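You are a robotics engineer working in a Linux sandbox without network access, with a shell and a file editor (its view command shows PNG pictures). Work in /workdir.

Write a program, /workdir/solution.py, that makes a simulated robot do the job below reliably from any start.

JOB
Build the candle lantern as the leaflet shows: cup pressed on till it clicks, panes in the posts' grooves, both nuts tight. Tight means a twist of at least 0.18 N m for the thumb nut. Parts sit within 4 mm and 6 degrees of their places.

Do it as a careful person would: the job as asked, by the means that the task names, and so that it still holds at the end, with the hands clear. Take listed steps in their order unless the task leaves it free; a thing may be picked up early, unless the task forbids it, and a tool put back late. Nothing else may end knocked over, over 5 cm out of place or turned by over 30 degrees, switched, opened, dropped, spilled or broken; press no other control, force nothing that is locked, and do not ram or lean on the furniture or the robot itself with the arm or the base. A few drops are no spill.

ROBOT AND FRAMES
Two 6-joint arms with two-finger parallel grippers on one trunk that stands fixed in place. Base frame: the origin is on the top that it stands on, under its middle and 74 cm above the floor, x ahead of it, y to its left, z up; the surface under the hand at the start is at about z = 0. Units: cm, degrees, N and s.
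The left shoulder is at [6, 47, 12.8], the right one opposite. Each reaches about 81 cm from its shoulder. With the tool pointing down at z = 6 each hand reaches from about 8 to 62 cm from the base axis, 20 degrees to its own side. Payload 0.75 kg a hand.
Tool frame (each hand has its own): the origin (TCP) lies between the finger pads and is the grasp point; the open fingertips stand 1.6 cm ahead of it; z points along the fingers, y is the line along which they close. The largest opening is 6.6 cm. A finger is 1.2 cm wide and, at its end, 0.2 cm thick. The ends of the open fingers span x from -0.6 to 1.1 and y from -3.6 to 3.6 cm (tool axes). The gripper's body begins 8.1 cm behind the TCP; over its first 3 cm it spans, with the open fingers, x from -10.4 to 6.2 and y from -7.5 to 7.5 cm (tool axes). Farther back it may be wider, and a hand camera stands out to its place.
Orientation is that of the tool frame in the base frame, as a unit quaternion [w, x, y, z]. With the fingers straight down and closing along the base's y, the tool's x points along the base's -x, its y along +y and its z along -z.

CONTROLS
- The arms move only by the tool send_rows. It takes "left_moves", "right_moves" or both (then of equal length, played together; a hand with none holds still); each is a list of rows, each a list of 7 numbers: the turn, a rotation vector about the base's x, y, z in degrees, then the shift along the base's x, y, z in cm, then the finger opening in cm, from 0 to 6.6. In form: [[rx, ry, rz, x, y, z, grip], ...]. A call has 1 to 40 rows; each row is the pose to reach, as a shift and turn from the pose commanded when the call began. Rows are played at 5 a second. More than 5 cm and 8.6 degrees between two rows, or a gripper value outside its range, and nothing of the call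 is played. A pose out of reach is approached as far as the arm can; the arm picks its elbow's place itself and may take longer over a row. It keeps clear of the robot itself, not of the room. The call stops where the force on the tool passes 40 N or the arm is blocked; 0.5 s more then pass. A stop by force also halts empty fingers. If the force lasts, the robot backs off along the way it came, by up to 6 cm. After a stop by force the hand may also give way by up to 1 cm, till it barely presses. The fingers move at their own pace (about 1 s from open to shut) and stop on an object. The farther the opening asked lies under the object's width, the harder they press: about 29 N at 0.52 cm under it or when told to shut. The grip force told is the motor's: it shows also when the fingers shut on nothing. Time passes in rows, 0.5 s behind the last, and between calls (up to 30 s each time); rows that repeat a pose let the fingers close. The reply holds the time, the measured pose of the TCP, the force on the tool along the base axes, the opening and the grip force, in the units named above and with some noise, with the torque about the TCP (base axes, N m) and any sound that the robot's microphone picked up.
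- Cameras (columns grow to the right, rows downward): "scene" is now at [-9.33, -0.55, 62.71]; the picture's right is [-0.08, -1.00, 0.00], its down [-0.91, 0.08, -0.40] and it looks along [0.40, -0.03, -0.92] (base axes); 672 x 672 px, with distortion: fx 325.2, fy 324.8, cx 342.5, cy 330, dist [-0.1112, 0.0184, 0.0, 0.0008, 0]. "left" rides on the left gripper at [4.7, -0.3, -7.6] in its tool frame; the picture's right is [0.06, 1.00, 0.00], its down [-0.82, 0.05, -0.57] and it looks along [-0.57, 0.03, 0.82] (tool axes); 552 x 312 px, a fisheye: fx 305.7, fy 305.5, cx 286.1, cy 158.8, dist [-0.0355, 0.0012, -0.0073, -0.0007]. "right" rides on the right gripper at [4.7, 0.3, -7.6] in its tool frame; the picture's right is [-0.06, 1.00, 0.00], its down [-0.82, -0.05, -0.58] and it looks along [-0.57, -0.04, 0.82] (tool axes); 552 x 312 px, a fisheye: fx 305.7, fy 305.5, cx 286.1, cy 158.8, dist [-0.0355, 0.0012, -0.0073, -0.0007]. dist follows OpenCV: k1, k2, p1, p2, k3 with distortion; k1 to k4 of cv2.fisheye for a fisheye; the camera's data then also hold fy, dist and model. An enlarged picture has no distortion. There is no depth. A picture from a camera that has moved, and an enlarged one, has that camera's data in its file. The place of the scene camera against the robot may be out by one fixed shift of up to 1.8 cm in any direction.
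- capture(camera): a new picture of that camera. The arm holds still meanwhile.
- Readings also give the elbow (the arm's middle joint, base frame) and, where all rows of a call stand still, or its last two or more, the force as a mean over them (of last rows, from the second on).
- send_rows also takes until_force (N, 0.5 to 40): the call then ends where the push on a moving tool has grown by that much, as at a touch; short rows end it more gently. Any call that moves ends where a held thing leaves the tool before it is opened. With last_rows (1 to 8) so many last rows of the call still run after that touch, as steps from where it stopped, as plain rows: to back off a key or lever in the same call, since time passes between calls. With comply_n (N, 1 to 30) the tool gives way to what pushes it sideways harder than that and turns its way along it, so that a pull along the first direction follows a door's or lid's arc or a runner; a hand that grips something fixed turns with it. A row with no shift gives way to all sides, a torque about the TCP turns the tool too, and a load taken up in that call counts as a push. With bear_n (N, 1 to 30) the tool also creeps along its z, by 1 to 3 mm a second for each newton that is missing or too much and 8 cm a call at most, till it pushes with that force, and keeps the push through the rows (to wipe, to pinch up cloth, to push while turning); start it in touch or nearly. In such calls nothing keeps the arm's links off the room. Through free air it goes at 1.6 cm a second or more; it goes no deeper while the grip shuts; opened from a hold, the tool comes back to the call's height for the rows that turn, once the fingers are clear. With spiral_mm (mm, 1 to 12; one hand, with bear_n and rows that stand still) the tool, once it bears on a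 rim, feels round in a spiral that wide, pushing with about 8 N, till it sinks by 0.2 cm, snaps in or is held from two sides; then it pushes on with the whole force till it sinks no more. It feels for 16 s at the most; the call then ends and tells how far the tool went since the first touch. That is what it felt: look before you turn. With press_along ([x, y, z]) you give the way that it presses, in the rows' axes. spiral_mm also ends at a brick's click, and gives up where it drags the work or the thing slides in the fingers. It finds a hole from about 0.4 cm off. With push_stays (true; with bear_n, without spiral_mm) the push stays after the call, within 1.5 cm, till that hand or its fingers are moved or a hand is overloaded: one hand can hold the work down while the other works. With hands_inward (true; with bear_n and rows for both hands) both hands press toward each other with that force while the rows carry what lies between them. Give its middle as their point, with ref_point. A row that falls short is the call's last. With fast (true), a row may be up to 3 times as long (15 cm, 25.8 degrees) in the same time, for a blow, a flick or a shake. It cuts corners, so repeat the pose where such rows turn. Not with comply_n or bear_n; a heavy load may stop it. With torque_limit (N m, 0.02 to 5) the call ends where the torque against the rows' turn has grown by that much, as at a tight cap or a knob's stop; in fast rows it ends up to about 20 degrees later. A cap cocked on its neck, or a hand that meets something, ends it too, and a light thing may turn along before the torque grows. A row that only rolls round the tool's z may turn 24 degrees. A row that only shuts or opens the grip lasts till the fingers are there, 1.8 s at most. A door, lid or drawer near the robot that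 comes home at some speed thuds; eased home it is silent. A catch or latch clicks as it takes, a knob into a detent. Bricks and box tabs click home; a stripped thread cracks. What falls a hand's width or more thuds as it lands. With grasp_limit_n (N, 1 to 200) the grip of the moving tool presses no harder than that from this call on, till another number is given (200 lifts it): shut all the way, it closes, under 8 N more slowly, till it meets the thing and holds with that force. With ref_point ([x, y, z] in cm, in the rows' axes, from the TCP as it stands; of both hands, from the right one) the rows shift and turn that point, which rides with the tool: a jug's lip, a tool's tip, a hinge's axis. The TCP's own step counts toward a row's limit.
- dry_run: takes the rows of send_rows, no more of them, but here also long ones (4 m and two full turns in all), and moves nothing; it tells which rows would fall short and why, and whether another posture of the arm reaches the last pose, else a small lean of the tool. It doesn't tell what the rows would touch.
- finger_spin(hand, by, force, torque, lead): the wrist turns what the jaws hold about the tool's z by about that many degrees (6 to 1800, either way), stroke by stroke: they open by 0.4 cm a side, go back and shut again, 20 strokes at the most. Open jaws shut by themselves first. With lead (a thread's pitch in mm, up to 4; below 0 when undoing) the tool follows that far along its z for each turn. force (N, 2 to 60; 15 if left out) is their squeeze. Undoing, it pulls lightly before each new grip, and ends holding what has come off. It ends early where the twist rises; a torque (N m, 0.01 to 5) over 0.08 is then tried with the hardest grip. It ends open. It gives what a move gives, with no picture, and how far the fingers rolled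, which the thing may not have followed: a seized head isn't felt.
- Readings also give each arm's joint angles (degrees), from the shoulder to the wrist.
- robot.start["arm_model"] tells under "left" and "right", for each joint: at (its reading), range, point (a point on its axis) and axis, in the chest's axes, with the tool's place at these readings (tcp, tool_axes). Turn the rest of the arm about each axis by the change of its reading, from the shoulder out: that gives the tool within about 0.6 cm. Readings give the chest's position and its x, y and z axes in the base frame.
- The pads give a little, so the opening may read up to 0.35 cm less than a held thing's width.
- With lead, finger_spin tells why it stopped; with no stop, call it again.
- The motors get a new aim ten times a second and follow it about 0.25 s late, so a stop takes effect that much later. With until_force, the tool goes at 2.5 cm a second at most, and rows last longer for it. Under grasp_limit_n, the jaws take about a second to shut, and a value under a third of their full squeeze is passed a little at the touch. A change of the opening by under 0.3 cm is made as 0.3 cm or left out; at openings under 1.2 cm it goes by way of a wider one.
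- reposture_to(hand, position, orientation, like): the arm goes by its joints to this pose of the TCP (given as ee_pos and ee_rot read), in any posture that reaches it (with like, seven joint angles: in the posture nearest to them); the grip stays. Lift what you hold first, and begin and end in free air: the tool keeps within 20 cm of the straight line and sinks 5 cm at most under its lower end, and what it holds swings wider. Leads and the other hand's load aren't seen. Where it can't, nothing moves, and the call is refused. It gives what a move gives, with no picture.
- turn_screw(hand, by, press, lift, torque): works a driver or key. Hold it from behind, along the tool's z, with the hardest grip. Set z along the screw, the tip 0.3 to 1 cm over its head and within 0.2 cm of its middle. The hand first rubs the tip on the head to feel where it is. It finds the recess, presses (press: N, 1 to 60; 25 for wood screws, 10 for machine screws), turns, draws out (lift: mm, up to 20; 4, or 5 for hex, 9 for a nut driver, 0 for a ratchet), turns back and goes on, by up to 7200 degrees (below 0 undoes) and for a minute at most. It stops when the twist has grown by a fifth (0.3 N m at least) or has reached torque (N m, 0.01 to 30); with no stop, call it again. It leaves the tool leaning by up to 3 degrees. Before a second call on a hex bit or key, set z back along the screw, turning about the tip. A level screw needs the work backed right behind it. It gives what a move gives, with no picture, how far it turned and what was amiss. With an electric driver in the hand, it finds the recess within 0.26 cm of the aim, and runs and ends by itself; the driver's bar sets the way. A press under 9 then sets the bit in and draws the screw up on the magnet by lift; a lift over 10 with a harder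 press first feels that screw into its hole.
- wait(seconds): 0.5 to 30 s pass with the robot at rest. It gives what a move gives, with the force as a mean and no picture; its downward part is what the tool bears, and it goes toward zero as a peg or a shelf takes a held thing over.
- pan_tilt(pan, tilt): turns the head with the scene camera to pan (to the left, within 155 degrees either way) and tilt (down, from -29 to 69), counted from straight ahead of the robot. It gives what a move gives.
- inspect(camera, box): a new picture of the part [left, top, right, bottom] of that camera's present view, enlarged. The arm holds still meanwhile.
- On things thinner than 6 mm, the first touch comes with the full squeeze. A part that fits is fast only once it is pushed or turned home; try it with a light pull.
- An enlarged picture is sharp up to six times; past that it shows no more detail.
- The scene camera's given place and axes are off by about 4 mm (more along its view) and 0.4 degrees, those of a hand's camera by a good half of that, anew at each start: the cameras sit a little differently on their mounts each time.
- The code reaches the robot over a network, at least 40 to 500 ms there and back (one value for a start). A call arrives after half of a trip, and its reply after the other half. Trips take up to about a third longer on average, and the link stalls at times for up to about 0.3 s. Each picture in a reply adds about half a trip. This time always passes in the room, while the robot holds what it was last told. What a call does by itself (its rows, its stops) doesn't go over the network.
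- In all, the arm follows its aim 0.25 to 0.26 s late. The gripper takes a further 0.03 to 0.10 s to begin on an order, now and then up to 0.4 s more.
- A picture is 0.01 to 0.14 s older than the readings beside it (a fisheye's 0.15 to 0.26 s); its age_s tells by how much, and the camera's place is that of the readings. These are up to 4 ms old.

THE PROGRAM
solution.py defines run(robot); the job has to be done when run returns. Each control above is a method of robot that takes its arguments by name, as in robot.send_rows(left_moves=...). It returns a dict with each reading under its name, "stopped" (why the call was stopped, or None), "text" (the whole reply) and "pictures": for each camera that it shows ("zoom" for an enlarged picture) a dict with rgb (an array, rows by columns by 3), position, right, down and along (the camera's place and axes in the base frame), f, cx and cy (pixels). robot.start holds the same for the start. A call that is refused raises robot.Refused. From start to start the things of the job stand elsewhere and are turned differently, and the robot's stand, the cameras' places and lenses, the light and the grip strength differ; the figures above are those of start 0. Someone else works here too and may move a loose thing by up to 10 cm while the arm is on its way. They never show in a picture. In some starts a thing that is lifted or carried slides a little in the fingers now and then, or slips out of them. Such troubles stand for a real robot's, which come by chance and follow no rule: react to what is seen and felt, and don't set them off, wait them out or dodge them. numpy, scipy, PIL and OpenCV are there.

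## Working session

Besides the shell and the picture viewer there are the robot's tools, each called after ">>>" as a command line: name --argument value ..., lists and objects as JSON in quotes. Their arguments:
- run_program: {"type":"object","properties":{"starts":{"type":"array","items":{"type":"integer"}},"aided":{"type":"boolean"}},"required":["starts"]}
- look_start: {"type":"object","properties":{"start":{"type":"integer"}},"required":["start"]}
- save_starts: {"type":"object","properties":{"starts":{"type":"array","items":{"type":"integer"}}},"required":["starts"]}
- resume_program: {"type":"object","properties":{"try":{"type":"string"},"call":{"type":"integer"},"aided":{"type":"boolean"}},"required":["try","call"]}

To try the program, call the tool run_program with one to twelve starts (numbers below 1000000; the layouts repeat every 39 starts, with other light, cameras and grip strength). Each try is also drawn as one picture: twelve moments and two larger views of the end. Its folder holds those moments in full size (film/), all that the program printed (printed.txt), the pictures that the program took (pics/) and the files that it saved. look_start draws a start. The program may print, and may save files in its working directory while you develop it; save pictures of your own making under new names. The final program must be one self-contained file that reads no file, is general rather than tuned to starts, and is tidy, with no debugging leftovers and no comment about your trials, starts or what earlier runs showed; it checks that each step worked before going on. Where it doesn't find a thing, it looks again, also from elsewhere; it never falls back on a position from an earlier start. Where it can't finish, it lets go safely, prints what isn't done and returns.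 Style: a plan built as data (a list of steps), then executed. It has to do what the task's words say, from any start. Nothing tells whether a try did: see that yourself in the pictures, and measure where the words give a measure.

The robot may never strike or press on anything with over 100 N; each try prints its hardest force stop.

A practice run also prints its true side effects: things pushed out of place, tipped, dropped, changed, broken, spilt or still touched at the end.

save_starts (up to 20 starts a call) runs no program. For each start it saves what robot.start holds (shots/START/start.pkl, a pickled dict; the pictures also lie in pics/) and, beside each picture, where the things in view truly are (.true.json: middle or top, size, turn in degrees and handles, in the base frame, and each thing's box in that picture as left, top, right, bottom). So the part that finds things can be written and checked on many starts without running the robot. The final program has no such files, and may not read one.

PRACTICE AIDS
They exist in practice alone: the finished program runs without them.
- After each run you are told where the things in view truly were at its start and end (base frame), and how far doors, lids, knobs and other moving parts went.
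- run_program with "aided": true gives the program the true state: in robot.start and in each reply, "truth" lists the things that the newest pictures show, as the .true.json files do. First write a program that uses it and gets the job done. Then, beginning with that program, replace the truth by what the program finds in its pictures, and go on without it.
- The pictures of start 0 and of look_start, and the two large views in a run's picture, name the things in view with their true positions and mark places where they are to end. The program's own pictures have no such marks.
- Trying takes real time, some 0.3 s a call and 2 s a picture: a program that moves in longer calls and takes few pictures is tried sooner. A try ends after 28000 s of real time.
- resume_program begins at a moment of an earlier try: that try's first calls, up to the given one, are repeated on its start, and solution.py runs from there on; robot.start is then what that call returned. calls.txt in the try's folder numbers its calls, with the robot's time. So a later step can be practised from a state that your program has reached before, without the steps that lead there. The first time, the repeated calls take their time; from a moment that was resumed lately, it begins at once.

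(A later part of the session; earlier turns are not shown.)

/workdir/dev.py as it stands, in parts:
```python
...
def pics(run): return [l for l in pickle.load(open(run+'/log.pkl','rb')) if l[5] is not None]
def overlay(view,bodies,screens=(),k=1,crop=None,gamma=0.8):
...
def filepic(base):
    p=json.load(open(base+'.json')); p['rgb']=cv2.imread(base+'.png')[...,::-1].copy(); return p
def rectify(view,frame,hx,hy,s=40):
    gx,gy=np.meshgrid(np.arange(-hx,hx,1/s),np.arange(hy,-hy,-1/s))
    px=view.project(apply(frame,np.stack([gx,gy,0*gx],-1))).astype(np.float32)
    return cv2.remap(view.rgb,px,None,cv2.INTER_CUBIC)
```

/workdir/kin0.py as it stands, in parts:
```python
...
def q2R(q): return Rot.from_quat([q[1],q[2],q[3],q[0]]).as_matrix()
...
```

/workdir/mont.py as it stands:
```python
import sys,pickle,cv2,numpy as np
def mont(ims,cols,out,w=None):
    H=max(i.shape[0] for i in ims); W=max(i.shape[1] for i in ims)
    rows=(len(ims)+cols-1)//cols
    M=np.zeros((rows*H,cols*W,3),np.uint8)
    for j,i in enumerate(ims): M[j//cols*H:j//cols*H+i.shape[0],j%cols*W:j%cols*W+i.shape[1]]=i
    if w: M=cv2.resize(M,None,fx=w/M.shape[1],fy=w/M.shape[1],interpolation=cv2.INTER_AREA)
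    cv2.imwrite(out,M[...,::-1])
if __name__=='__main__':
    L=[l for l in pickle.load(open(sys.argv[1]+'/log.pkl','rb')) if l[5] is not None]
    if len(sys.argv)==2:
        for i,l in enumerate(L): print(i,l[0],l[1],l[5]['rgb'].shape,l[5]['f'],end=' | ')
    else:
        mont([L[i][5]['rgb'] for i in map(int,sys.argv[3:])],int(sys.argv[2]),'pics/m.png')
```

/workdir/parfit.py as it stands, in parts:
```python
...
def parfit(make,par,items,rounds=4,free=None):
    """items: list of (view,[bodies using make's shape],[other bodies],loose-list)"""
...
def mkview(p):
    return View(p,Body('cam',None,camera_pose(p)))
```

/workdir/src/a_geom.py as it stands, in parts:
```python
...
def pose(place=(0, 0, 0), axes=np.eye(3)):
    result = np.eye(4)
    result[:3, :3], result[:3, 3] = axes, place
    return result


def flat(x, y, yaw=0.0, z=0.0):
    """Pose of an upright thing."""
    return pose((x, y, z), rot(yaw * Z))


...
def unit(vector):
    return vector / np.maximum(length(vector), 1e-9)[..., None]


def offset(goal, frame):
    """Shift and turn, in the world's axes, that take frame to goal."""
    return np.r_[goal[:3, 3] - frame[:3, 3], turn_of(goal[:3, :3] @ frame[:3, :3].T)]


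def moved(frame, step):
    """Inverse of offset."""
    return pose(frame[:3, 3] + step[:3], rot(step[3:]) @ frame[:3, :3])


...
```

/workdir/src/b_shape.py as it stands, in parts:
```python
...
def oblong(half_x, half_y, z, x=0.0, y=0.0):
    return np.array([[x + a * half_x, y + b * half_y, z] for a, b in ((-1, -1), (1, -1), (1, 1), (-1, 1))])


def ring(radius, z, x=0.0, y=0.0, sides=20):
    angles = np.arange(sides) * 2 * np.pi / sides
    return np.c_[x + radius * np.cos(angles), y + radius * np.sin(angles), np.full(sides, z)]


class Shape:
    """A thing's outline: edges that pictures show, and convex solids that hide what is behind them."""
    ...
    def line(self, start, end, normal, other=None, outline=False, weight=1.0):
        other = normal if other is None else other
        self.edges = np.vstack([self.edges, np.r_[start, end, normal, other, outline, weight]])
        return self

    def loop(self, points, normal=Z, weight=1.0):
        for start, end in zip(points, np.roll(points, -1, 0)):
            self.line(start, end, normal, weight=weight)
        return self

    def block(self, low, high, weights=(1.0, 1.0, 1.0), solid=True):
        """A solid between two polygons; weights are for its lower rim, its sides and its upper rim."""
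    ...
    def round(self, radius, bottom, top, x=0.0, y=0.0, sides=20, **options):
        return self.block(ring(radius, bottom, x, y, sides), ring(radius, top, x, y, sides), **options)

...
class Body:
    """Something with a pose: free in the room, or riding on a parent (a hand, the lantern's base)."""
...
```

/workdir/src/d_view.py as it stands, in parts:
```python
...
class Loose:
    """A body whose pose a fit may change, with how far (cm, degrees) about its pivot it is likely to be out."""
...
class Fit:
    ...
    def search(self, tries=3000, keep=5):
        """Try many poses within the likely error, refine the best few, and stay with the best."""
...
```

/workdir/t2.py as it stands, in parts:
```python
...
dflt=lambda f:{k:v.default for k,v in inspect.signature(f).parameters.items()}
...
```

```bash
cd /workdir
cat > t6.py <<'E'
from parfit import *
from t2 import dflt
def post(w=1.1,t=0.5,th=1.3,c=0.35,ch=1.5,g=0.25,gd=0.5,H=13.0):
    s=Shape().box(w,w,0,H)
    s.box(t,t,H,H+th,weights=(.5,1,1)); s.block(oblong(t,t,H+th),oblong(c,c,H+ch),weights=(0,.5,1))
    for n,m in((X,Y),(Y,X)):
        for k in(-1,1):
            s.line(w*n+k*g*m,w*n+k*g*m+H*Z,n)
            s.line(w*n+k*g*m+H*Z+0.04*Z,gd*n+k*g*m+H*Z+0.04*Z,Z)
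    return s
def prack(a=2.0,b=11.0,h=2.0): return Shape().box(a,b,0,h,weights=(.3,.5,1))
def pane(w=4.15,t=0.15,h=12.9): return Shape().box(w,t,0,h,solid=False,weights=(0,1,1))
def grack(a=5.0,b=10.0,h=3.0): return Shape().box(a,b,0,h,weights=(.3,.5,1))
def cup(r=2.8,t=0.2,nr=0.85,z0=1.2,br=1.4,ir=1.1,H=3.4):
    return Shape().round(r,0,t,sides=32,weights=(.5,0,1)).round(nr,t,z0,weights=(0,1,0)).round(br,z0,H).loop(ring(ir,H))
def candle(r=1.03,h=5.9,r2=0.72,h2=6.2): return Shape().round(r,0,h).block(ring(r,h),ring(r2,h2),weights=(0,0,.5))
def hood(w=3.9,z0=0.8,z1=1.0,w2=1.4,z2=3.2,cr=1.2,z3=4.9,kr=1.55):
    s=Shape().box(w,w,z0,z1,weights=(.5,0,1)).block(oblong(w,w,z1),oblong(w2,w2,z2),weights=(0,1,1)).round(cr,z2,z3,weights=(.3,1,0)).block(ring(kr,z3),ring(0.1,5.6),weights=(1,0,0))
    return s
def nut(r=1.25,h=1.6,ir=0.31): 
    s=Shape().round(r,0,h,sides=12); return s.loop(ring(ir,h,sides=12))
def strap(L=9.7,w=1.1,t=0.25,x0=5.5,bw=0.9,hr=0.4,z1=3.6,x2=4.6,z2=5.9,x3=2.6,z3=7.2,z4=7.6,x1=5.5):
    s=Shape()
    for k in(-1,1):
        s.box((L-x0)/2,w,0,t,k*(L+x0)/2,weights=(.5,0,1)); s.loop(ring(hr,t,k*8.5,sides=12))
        pts=[(x0,t),(x1,z1),(x2,z2),(x3,z3),(0,z4)]
        for (a,b),(c,d) in zip(pts,pts[1:]):
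            for y in(-bw,bw): s.line([k*a,y,b],[k*c,y,d],Z,-Z)
    return s
L5=pics('runs/005_start5'); L6=pics('runs/006_start5')
def scene(p):
    v=mkview(p); v.camera.pose=moved(v.camera.pose,np.array([0.43,0.6,-0.45,0.33,-0.62,-0.65])); return v,[Loose(v.camera,0.1,0.1)]
def hand(l):
    from kin0 import Kin,jq,q2R
    h=l[1]; K=Kin(pickle.load(open('shots/5/start.pkl','rb')),h); r=l[4]; T=pose(r[h+'_ee_pos'],q2R(r[h+'_ee_rot'])); q=K.ik(T[:3,:3],T[:3,3],jq(r,h))
    dq=np.radians({'left':[1.6,0.4,-0.6,-3.06,-1.15,-3.35],'right':[-0.08,0.2,-0.35,-0.52,0.57,3.22]}[h]); R,p=K.fk(q+dq)
    v=mkview(l[5]); v.camera.pose=pose(p,R)@inv(T)@v.camera.pose; return v,[Loose(v.camera,0.3,0.5)]
S=lambda i:scene(filepic('runs/003_start5/pics/%03d_zoom'%i))
ims=[]
def do(make,views,mine,others=lambda:[],show=1,rounds=6):
    items=[]
    for v,lo in views:
        m=[Body('m',make(),T) for T in mine]; o=others()
        Fit([v],m+o,lo).search(); items.append((v,m,o,lo))
    par=parfit(make,dflt(make),items,rounds); print(make.__name__)
    for v,m,o,lo in items[:show]: ims.append(cv2.resize(overlay(v,m+o,k=2,crop=800),(500,500),interpolation=cv2.INTER_AREA))
    return par
if __name__=='__main__':
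    P=[flat(42.5,y,a,2.0) for y,a in((30.4,-90),(24.8,0),(19.2,-90),(13.6,180))]
    pp=do(post,[hand(L5[i]) for i in(3,1,5,7)]+[S(6)],P,show=2)
    do(prack,[S(6)]+[hand(L5[i]) for i in(1,3,7)],[flat(42.5,22)],lambda:[Body('p',post(**pp),T) for T in P])
    G=[flat(40.5,y,0,0.5) for y in(-24.5,-29.5,-34.5,-39.5)]
    do(grack,[S(7),hand(L5[21])],[flat(40.5,-32)],lambda:[Body('p',pane(),T) for T in G])
    do(cup,[hand(L6[-3]),hand(L5[29]),S(11)],[flat(12.7,-19.2)])
    do(candle,[hand(L5[31]),scene(L6[-1][5])],[flat(14,-1.1)])
    do(hood,[hand(L6[-7]),S(10)],[flat(24.9,-26.6,123)],show=2)
    do(strap,[hand(L6[-5]),scene(L6[-2][5]),S(12)],[flat(29.8,-45.3,-92)],show=2)
    do(nut,[hand(L5[27]),S(10)],[flat(24.4,-13.4,17)])
    mont(ims,4,'pics/m.png')
E
python3 t6.py
```

```text
w=1.087(0.001) t=0.503(0.001) th=1.402(0.004) c=0.354(0.003) ch=1.556(0.005) g=0.246(0.003) gd=0.500(0.500) H=12.930(0.014) Q [0.77 0.65 0.56 0.64 0.83]
post
a=2.169(0.006) b=10.980(0.006) h=1.953(0.011) Q [0.81 0.63 0.77 0.6 ]
prack
a=5.102(0.012) b=9.951(0.008) h=3.108(0.020) Q [0.42 0.39]
grack
r=2.808(0.004) t=0.249(0.004) nr=0.895(0.010) z0=1.266(0.007) br=1.404(0.002) ir=1.129(0.002) H=3.444(0.008) Q [0.66 0.77 0.75]
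cup
r=1.073(0.002) h=6.009(0.048) r2=0.765(0.003) h2=6.316(0.048) Q [0.79 0.75]
candle
w=3.919(0.009) z0=0.840(0.152) z1=1.137(0.152) w2=1.407(0.005) z2=3.263(0.147) cr=1.289(0.009) z3=5.041(0.144) kr=1.624(0.005) Q [0.91 0.87]
hood
L=9.703(0.010) w=1.098(0.003) t=0.245(0.011) x0=5.415(0.012) bw=0.908(0.003) hr=0.406(0.008) z1=4.305(0.044) x2=4.129(0.030) z2=6.315(0.043) x3=2.300(0.039) z3=7.437(0.019) z4=7.561(0.017) x1=5.234(0.015) Q [0.57 0.52 0.51]
strap
r=1.292(0.004) h=1.613(0.014) ir=0.332(0.003) Q [0.69 0.75]
nut
```

View /workdir/pics/m.png

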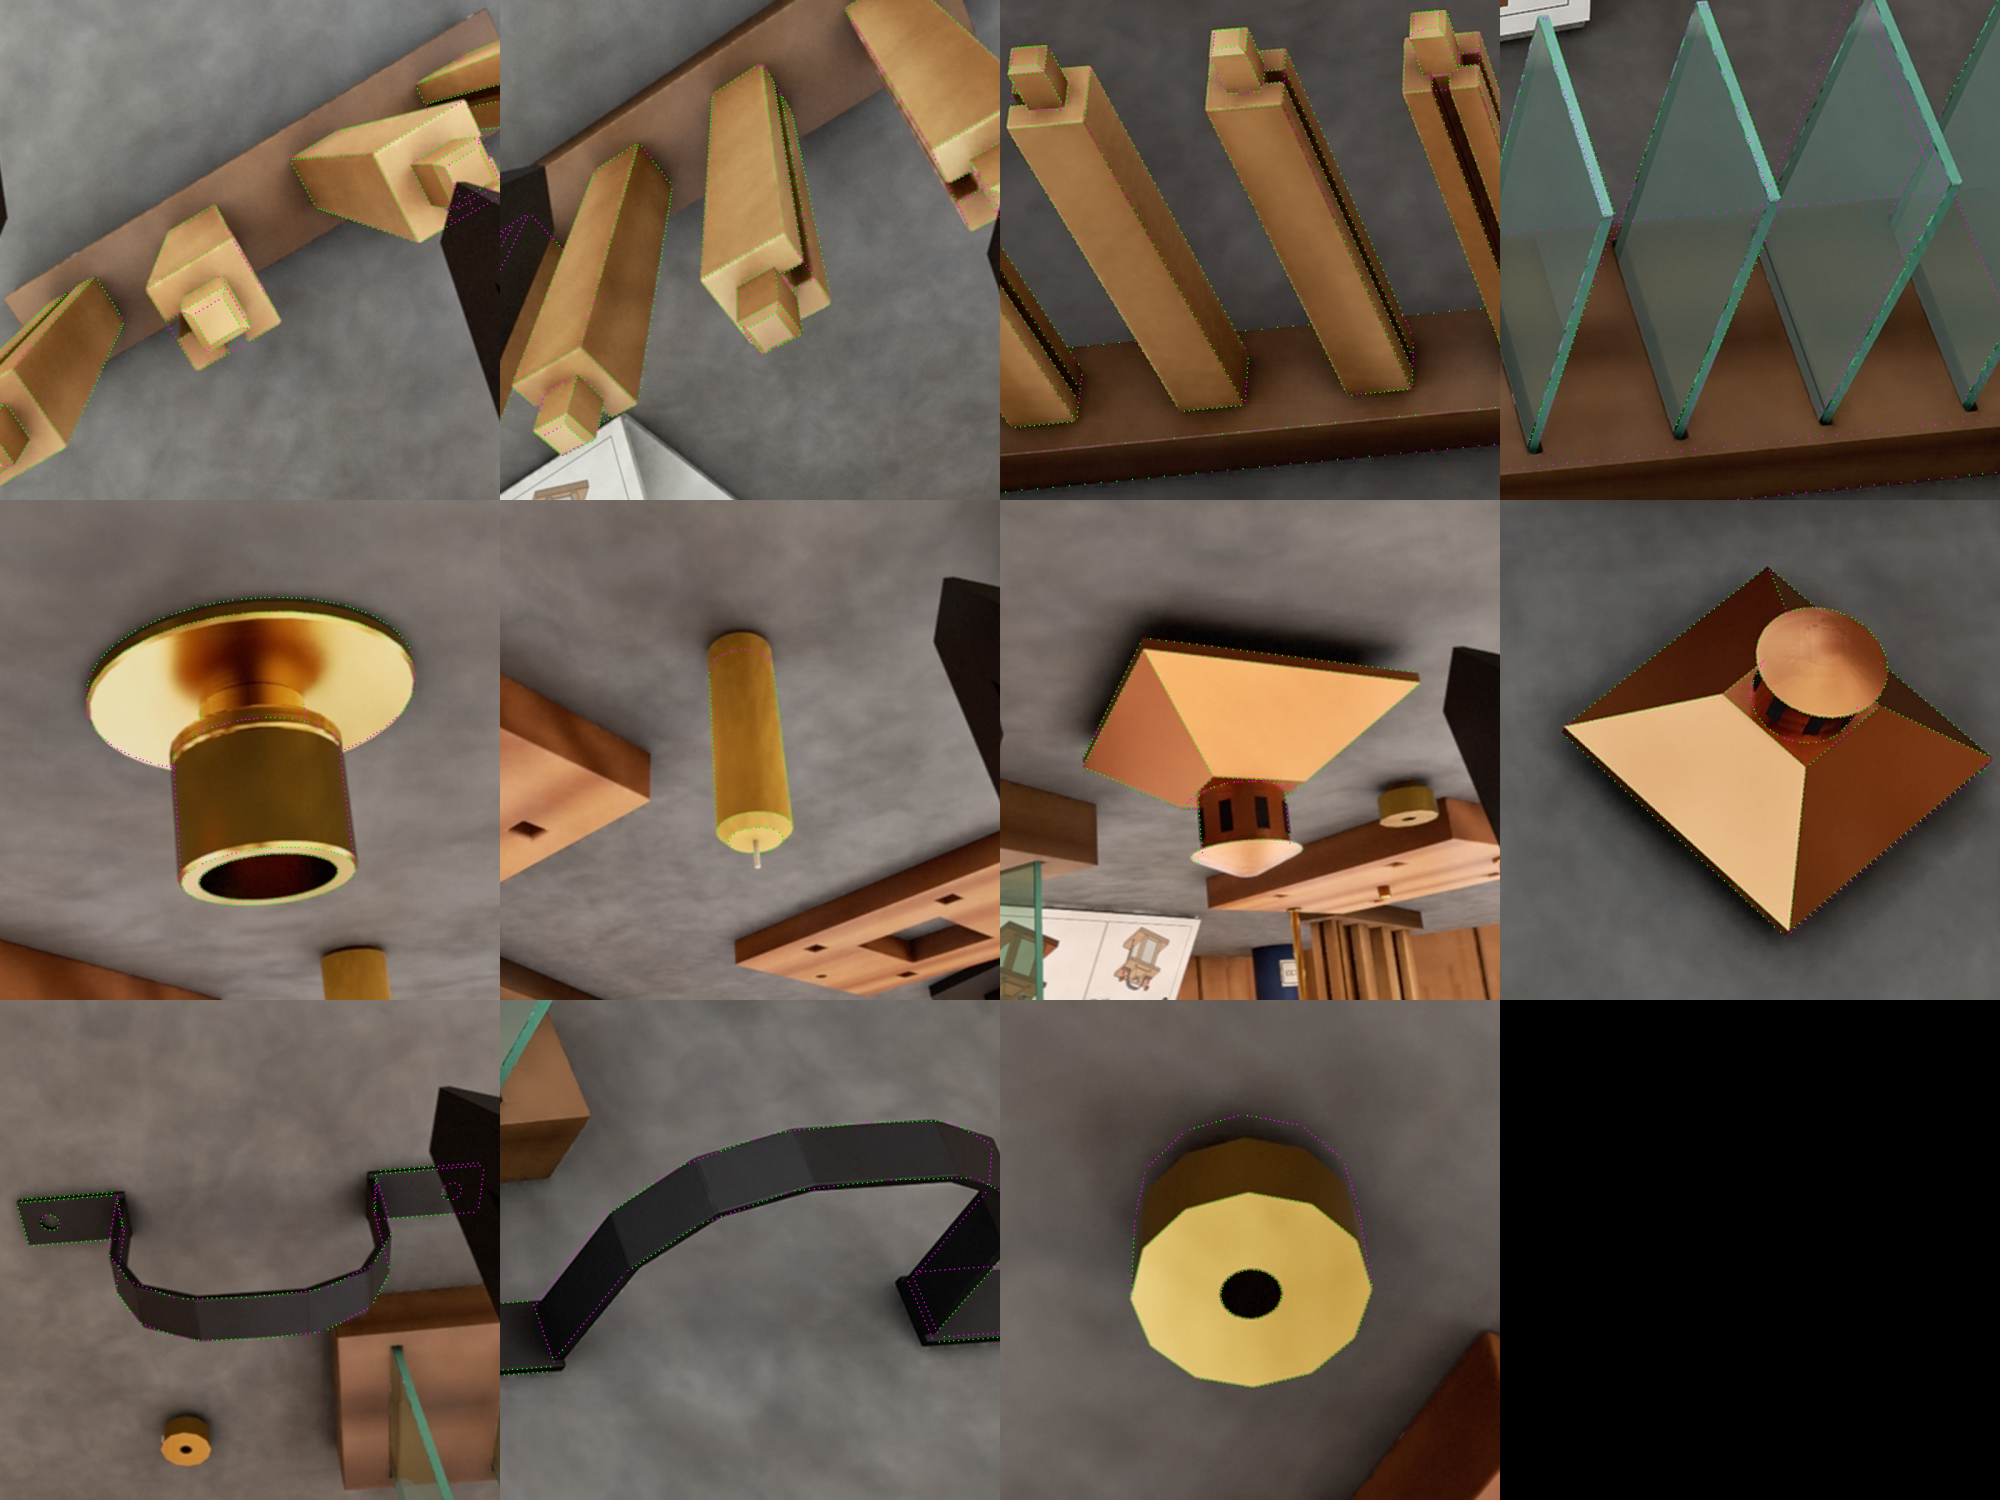

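```bash
cd /workdir; cat > t7.py <<'E'
from t6 import *
def nut(r=1.29,z0=0.4,ir=0.32): 
    s=Shape().round(r,z0,1.6,sides=12); return s.loop(ring(ir,1.6,sides=12))
def strap(L=9.7,w=1.1,t=0.25,xf=5.3,x0=5.4,bw=0.9,hr=0.4,x1=5.4,z1=4.2,x2=4.1,z2=6.3,x3=1.6,z3=7.55):
    s=Shape()
    pts=np.array([(x0,t),(x1,z1),(x2,z2),(x3,z3)]); pts=np.r_[pts,pts[::-1]*[-1,1]]
    for k in(-1,1):
        s.box((L-xf)/2,w,0,t,k*(L+xf)/2,weights=(.5,0,1)); s.loop(ring(hr,t,k*8.5,sides=12))
    for a,b in zip(pts,pts[1:]):
        n=unit(b-a)[::-1]*[1,-1]*0.125; q=np.array([a-n,a+n,b+n,b-n])
        s.block(np.insert(q,1,-bw,1),np.insert(q,1,bw,1),weights=(1,0,1))
    return s
def candle(r=1.04,z0=0.3,h=5.9,r2=0.72,h2=6.2): return Shape().round(r,z0,h).block(ring(r,h),ring(r2,h2),weights=(0,0,.5))
def grack(a=5.3,b=10.0,h=2.6): return Shape().box(a,b,0,h,weights=(.3,.5,1))
def pane(w=4.15,t=0.15,h=12.9,z=2.2): return Shape().box(w,t,z,h,solid=False,weights=(0,1,1))
do(nut,[hand(L5[27]),S(10)],[flat(24.4,-13.4,17)])
do(strap,[hand(L6[-5]),scene(L6[-2][5]),S(12)],[flat(29.8,-45.3,-92)],show=2)
do(candle,[hand(L5[31]),scene(L6[-1][5]),hand(L6[-3])],[flat(14,-1.1)])
G=[flat(40.5,y,0,0.5)@pose(axes=rot([a,0,0])) for y,a in((-24.5,-1),(-29.5,-1),(-34.5,1),(-39.5,-1))]
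items=[]
for v,lo in [S(7),hand(L5[21])]:
    o=[Body('p',pane(),T) for T in G]; m=[Body('r',grack(),flat(40.5,-32))]
    lo=lo+[Loose(b,0.05,[1,.3,.3]) for b in o]
    Fit([v],o,lo).search(); items.append((v,m,o,lo)); print([offset(b.pose,T) for b,T in zip(o,G)],offset(v.camera.pose,lo[0].first))
    r=rectify(v,flat(40.5,-32,90,3.0),12.5,12.5,20); ims.append(r)
parfit(grack,dflt(grack),items,6)
ims+=[cv2.resize(overlay(v,m+o),(500,500)) for v,m,o,lo in items]
mont(ims,4,'pics/m.png')
E
python3 t7.py
cat > t8.py <<'E'
from parfit import *
from t2 import dflt
from kin0 import q2R
def fingers(xa=0.75,xb=-0.25,z=1.6,yi=3.3,yo=3.5,fx=-0.3,nx=0.33,ny=0.3,fy=0.0,op=6.6):
    s=Shape()
    for k in(-1,1):
        m=np.array([1,k,1]); d=(op-6.6)/2*Y
        a=np.array([xa,yi,z])+d; b=np.array([xb,yi,z])+d; c=np.array([xa,yo,z])+d
        for p,q,w in((a,b,2),(b,b+4*np.array([fx,fy,-1]),1),(c,c+2.5*np.array([nx,ny,-1]),1),(a,c,2)):
            s.line(p*m,q*m,-Z,weight=w)
    return s
items=[]
for i in range(39):
    s=pickle.load(open(f'shots/{i}/start.pkl','rb'))
    for h in('left','right'):
        v=mkview(s['pictures'][h]); T=pose(s[h+'_ee_pos'],q2R(s[h+'_ee_rot'])); b=Body('f',fingers(),T)
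        if i<3: print((inv(T)@v.camera.pose)[:3].ravel(),v.lens.focal,v.lens.centre,v.lens.dist)
        lo=[Loose(v.camera,0.2,0.25)]; Fit([v],[b],lo).search(); items.append((v,[b],[],lo))
p=dflt(fingers); parfit(fingers,p,items,7,free=[k for k in p if k not in('op',)])
E=np.array([(inv(inv(m[0].pose)@lo[0].first)@np.eye(4))[:3,3]*0+m[0].pose[:3,:3].T@(v.camera.place-lo[0].first[:3,3]) for v,m,_,lo in items]); print(E.mean(0),E.std(0))
mont([overlay(v,m,k=2,gamma=0.5)[100:450,150:1000] for v,m,_,_ in items[:4]],2,'pics/m2.png')
E
python3 t8.py
```

```text
r=1.292(0.004) z0=0.494(0.007) ir=0.332(0.002) Q [0.86 0.89]
nut
L=9.694(0.010) w=1.098(0.004) t=0.263(0.011) xf=5.223(0.015) x0=5.388(0.008) bw=0.894(0.002) hr=0.411(0.007) x1=5.173(0.008) z1=4.671(0.024) x2=4.119(0.015) z2=6.495(0.019) x3=1.664(0.019) z3=7.617(0.014) Q [0.61 0.59 0.58]
strap
r=1.057(0.004) z0=2.136(0.195) h=7.706(0.169) r2=0.753(0.016) h2=7.988(0.177) Q [0.45 0.25 0.67]
candle
[array([ 0.01,  0.03,  0.01, -0.01, -0.09,  0.08]), array([-0.  ,  0.  ,  0.  , -0.12, -0.09,  0.09]), array([-0.01, -0.01,  0.01, -0.02, -0.23,  0.13]), array([-0.03, -0.03,  0.  , -0.21, -0.22,  0.17])] [ 0.15  0.05 -0.08  0.1  -0.02  0.1 ]
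[array([ 0.  , -0.02,  0.  ,  0.13, -0.04, -0.1 ]), array([ 0.  , -0.01,  0.  , -0.04, -0.02,  0.01]), array([-0.01,  0.01,  0.01,  0.01,  0.  , -0.01]), array([ 0.  ,  0.02, -0.  , -0.21, -0.01, -0.05])] [ 0.11 -0.01 -0.28 -0.09  0.18  0.44]
a=5.201(0.009) b=9.984(0.011) h=2.733(0.021) Q [0.71 0.68]
[ 0.06 -0.82 -0.57  4.72  1.    0.05  0.03 -0.38  0.   -0.58  0.82 -7.56] [305.7 305.5] [286.1 158.8] [-0.04  0.   -0.01 -0.  ]
[-0.06 -0.82 -0.58  4.64  1.   -0.05 -0.04  0.25  0.   -0.58  0.82 -7.61] [305.7 305.5] [286.1 158.8] [-0.04  0.   -0.01 -0.  ]
[ 0.06 -0.82 -0.57  4.73  1.    0.05  0.03 -0.34  0.   -0.58  0.82 -7.58] [305.7 305.5] [286.1 158.8] [-0.04  0.   -0.01 -0.  ]
[-0.06 -0.82 -0.57  4.67  1.   -0.05 -0.04  0.24  0.   -0.58  0.82 -7.59] [305.7 305.5] [286.1 158.8] [-0.04  0.   -0.01 -0.  ]
[ 0.06 -0.82 -0.57  4.68  1.    0.05  0.04 -0.36 -0.   -0.58  0.82 -7.58] [305.7 305.5] [286.1 158.8] [-0.04  0.   -0.01 -0.  ]
[-0.06 -0.82 -0.57  4.65  1.   -0.05 -0.03  0.28 -0.   -0.57  0.82 -7.6 ] [305.7 305.5] [286.1 158.8] [-0.04  0.   -0.01 -0.  ]
xa=3.939(0.071) xb=3.740(0.088) z=-5.728(0.168) yi=0.705(0.063) yo=0.725(0.066) fx=0.001(0.013) nx=0.298(0.009) ny=0.096(0.034) fy=-0.114(0.007) Q [0.09 0.31 0.43 0.34 0.13 0.42 0.13 0.25 0.05 0.36 0.42 0.57 0.34 0.3  0.12 0.39 0.28 0.73 0.12 0.08 0.48 0.07 0.17 0.27 0.44 0.43 0.09 0.2  0.1  0.13 0.08 0.32 0.25 0.23 0.05
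 0.27 0.11 0.29 0.11 0.28 0.06 0.45 0.47 0.38 0.28 0.11 0.18 0.09 0.14 0.08 0.5  0.12 0.12 0.08 0.17 0.17 0.24 0.21 0.09 0.24 0.09 0.42 0.34 0.34 0.19 0.27 0.55 0.18 0.21 0.43
 0.58 0.15 0.1  0.21 0.44 0.29 0.16 0.21]
[-0.03  0.01  0.06] [0.13 0.15 0.12]
```

View /workdir/pics/m.png

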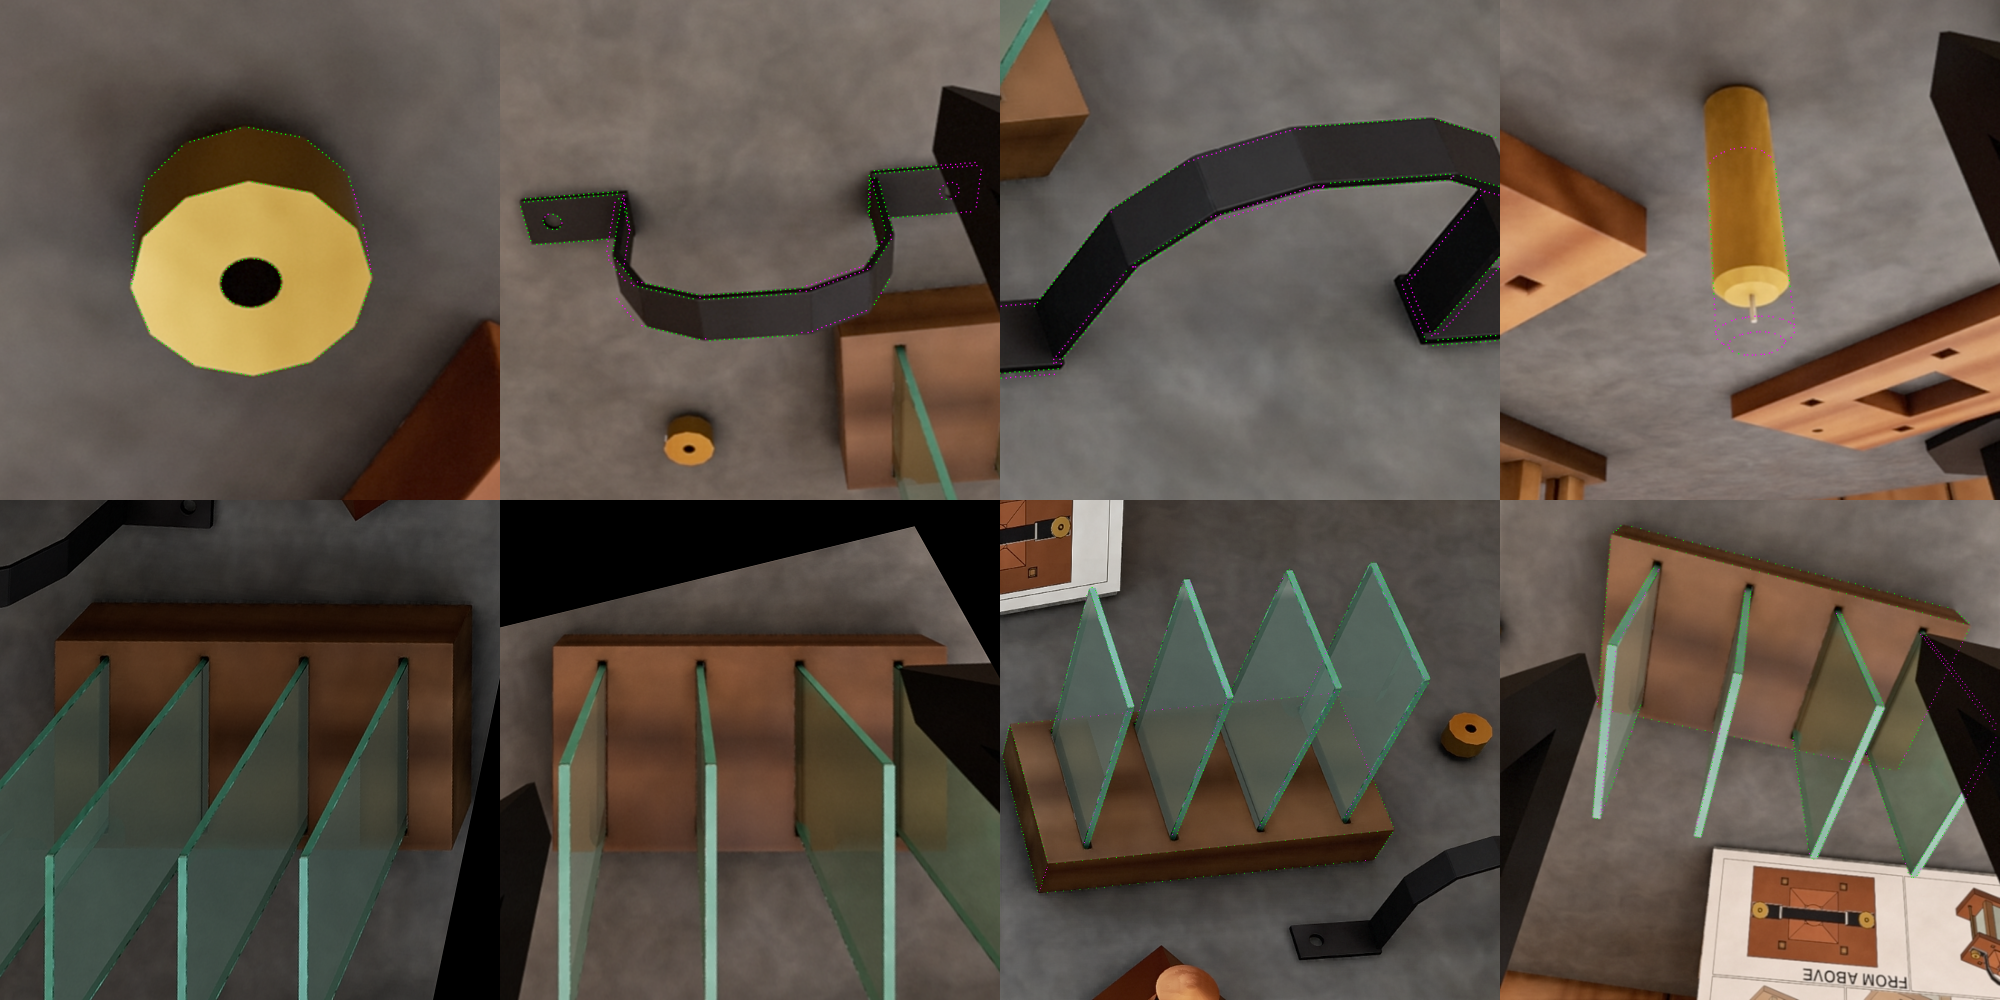

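View /workdir/pics/m2.png

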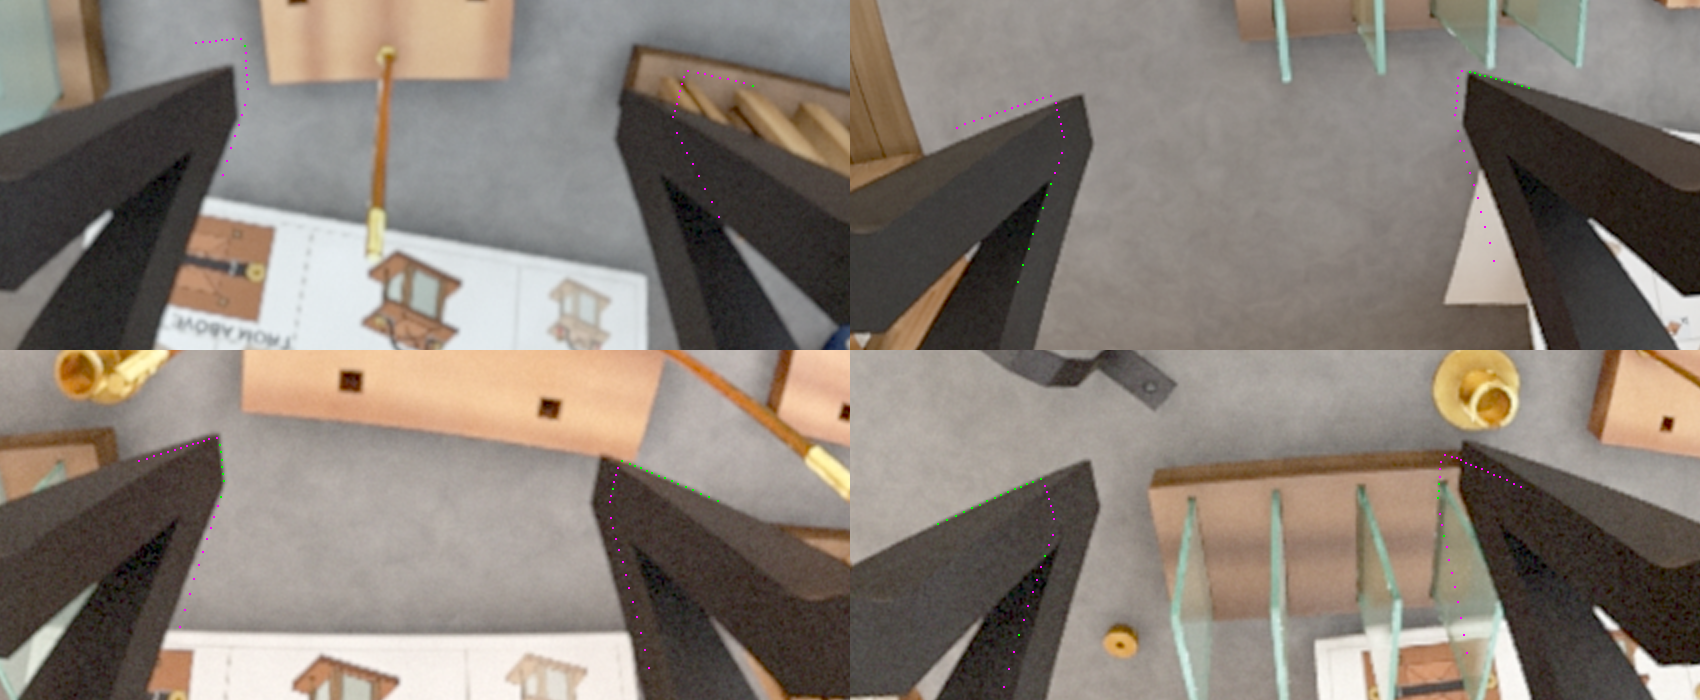

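```bash
cd /workdir; sed -i "s/k not in('op',)/k not in('op','yi','fy')/; s/yo=3.5,/yo=3.4,/; s/xa=0.75,xb=-0.25/xa=0.5,xb=-0.4/" t8.py; python3 t8.py | tail -5
```

```text
[-0.06 -0.82 -0.57  4.65  1.   -0.05 -0.03  0.28 -0.   -0.57  0.82 -7.6 ] [305.7 305.5] [286.1 158.8] [-0.04  0.   -0.01 -0.  ]
xa=1.240(0.025) xb=-0.075(0.023) z=1.575(0.023) yo=3.500(0.072) fx=-0.167(0.001) nx=0.301(0.018) ny=0.109(0.118) Q [0.67 0.71 0.68 0.16 0.68 0.38 0.2  0.29 0.31 0.65 0.68 0.7  0.26 0.7  0.51 0.22 0.32 0.24 0.72 0.25 0.72 0.47 0.66 0.4  0.71 0.69 0.7  0.61 0.7  0.2  0.23 0.21 0.68 0.7  0.68
 0.53 0.64 0.66 0.23 0.7  0.17 0.71 0.31 0.5  0.24 0.66 0.7  0.5  0.49 0.49 0.21 0.65 0.7  0.67 0.68 0.68 0.48 0.3  0.3  0.22 0.33 0.67 0.66 0.43 0.7  0.72 0.72 0.66 0.7  0.69
 0.7  0.68 0.64 0.61 0.36 0.39 0.52 0.48]
[ 0.02  0.   -0.  ] [0.14 0.13 0.19]
```

View /workdir/pics/m2.png

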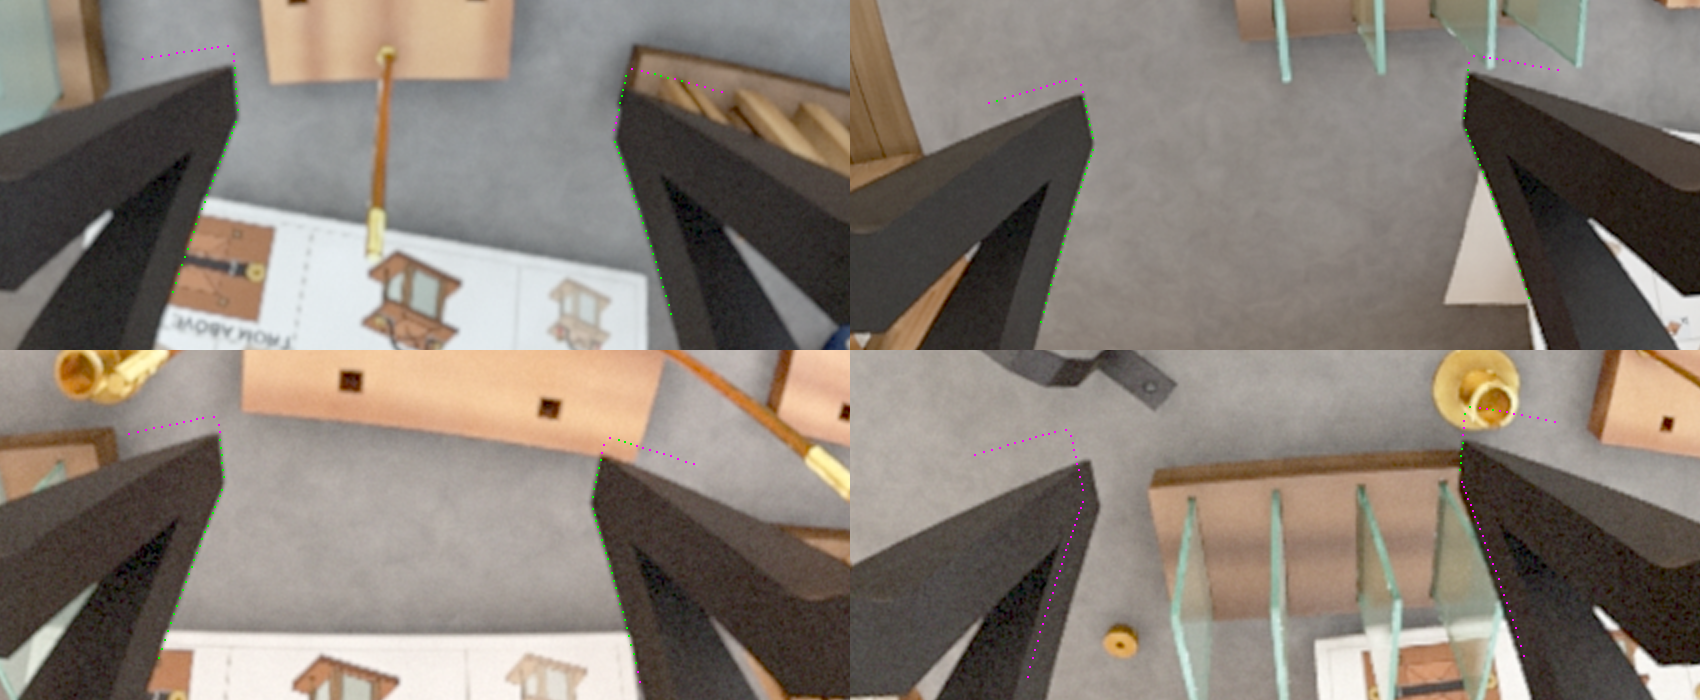

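```bash
cd /workdir; sed -i "s/k not in('op','yi','fy')/k not in('op','yi','fy','yo','nx')/; s/xa=0.5,xb=-0.4/xa=0.8,xb=-0.08/; s/fx=-0.3,nx=0.33,ny=0.3/fx=-0.167,nx=0.17,ny=0.35/; s/yo=3.4,/yo=3.35,/" t8.py; python3 t8.py | tail -5
```

```text
[-0.06 -0.82 -0.57  4.65  1.   -0.05 -0.03  0.28 -0.   -0.57  0.82 -7.6 ] [305.7 305.5] [286.1 158.8] [-0.04  0.   -0.01 -0.  ]
xa=0.861(0.023) xb=-0.153(0.023) z=1.579(0.023) fx=-0.168(0.001) ny=0.559(0.004) Q [0.88 0.97 0.95 0.94 0.93 0.96 0.94 0.46 0.94 0.94 0.94 0.96 0.96 0.97 0.93 0.97 0.89 0.97 0.95 0.92 0.98 0.88 0.89 0.95 0.95 0.95 0.93 0.95 0.97 0.92 0.93 0.96 0.95 0.95 0.95
 0.97 0.89 0.95 0.96 0.98 0.92 0.97 0.94 0.94 0.94 0.95 0.98 0.92 0.94 0.93 0.97 0.95 0.96 0.95 0.95 0.94 0.95 0.96 0.95 0.96 0.96 0.93 0.94 0.94 0.94 0.96 0.97 0.93 0.97 0.94
 0.95 0.97 0.91 0.89 0.96 0.97 0.92 0.97]
[0. 0. 0.] [0.18 0.13 0.2 ]
```

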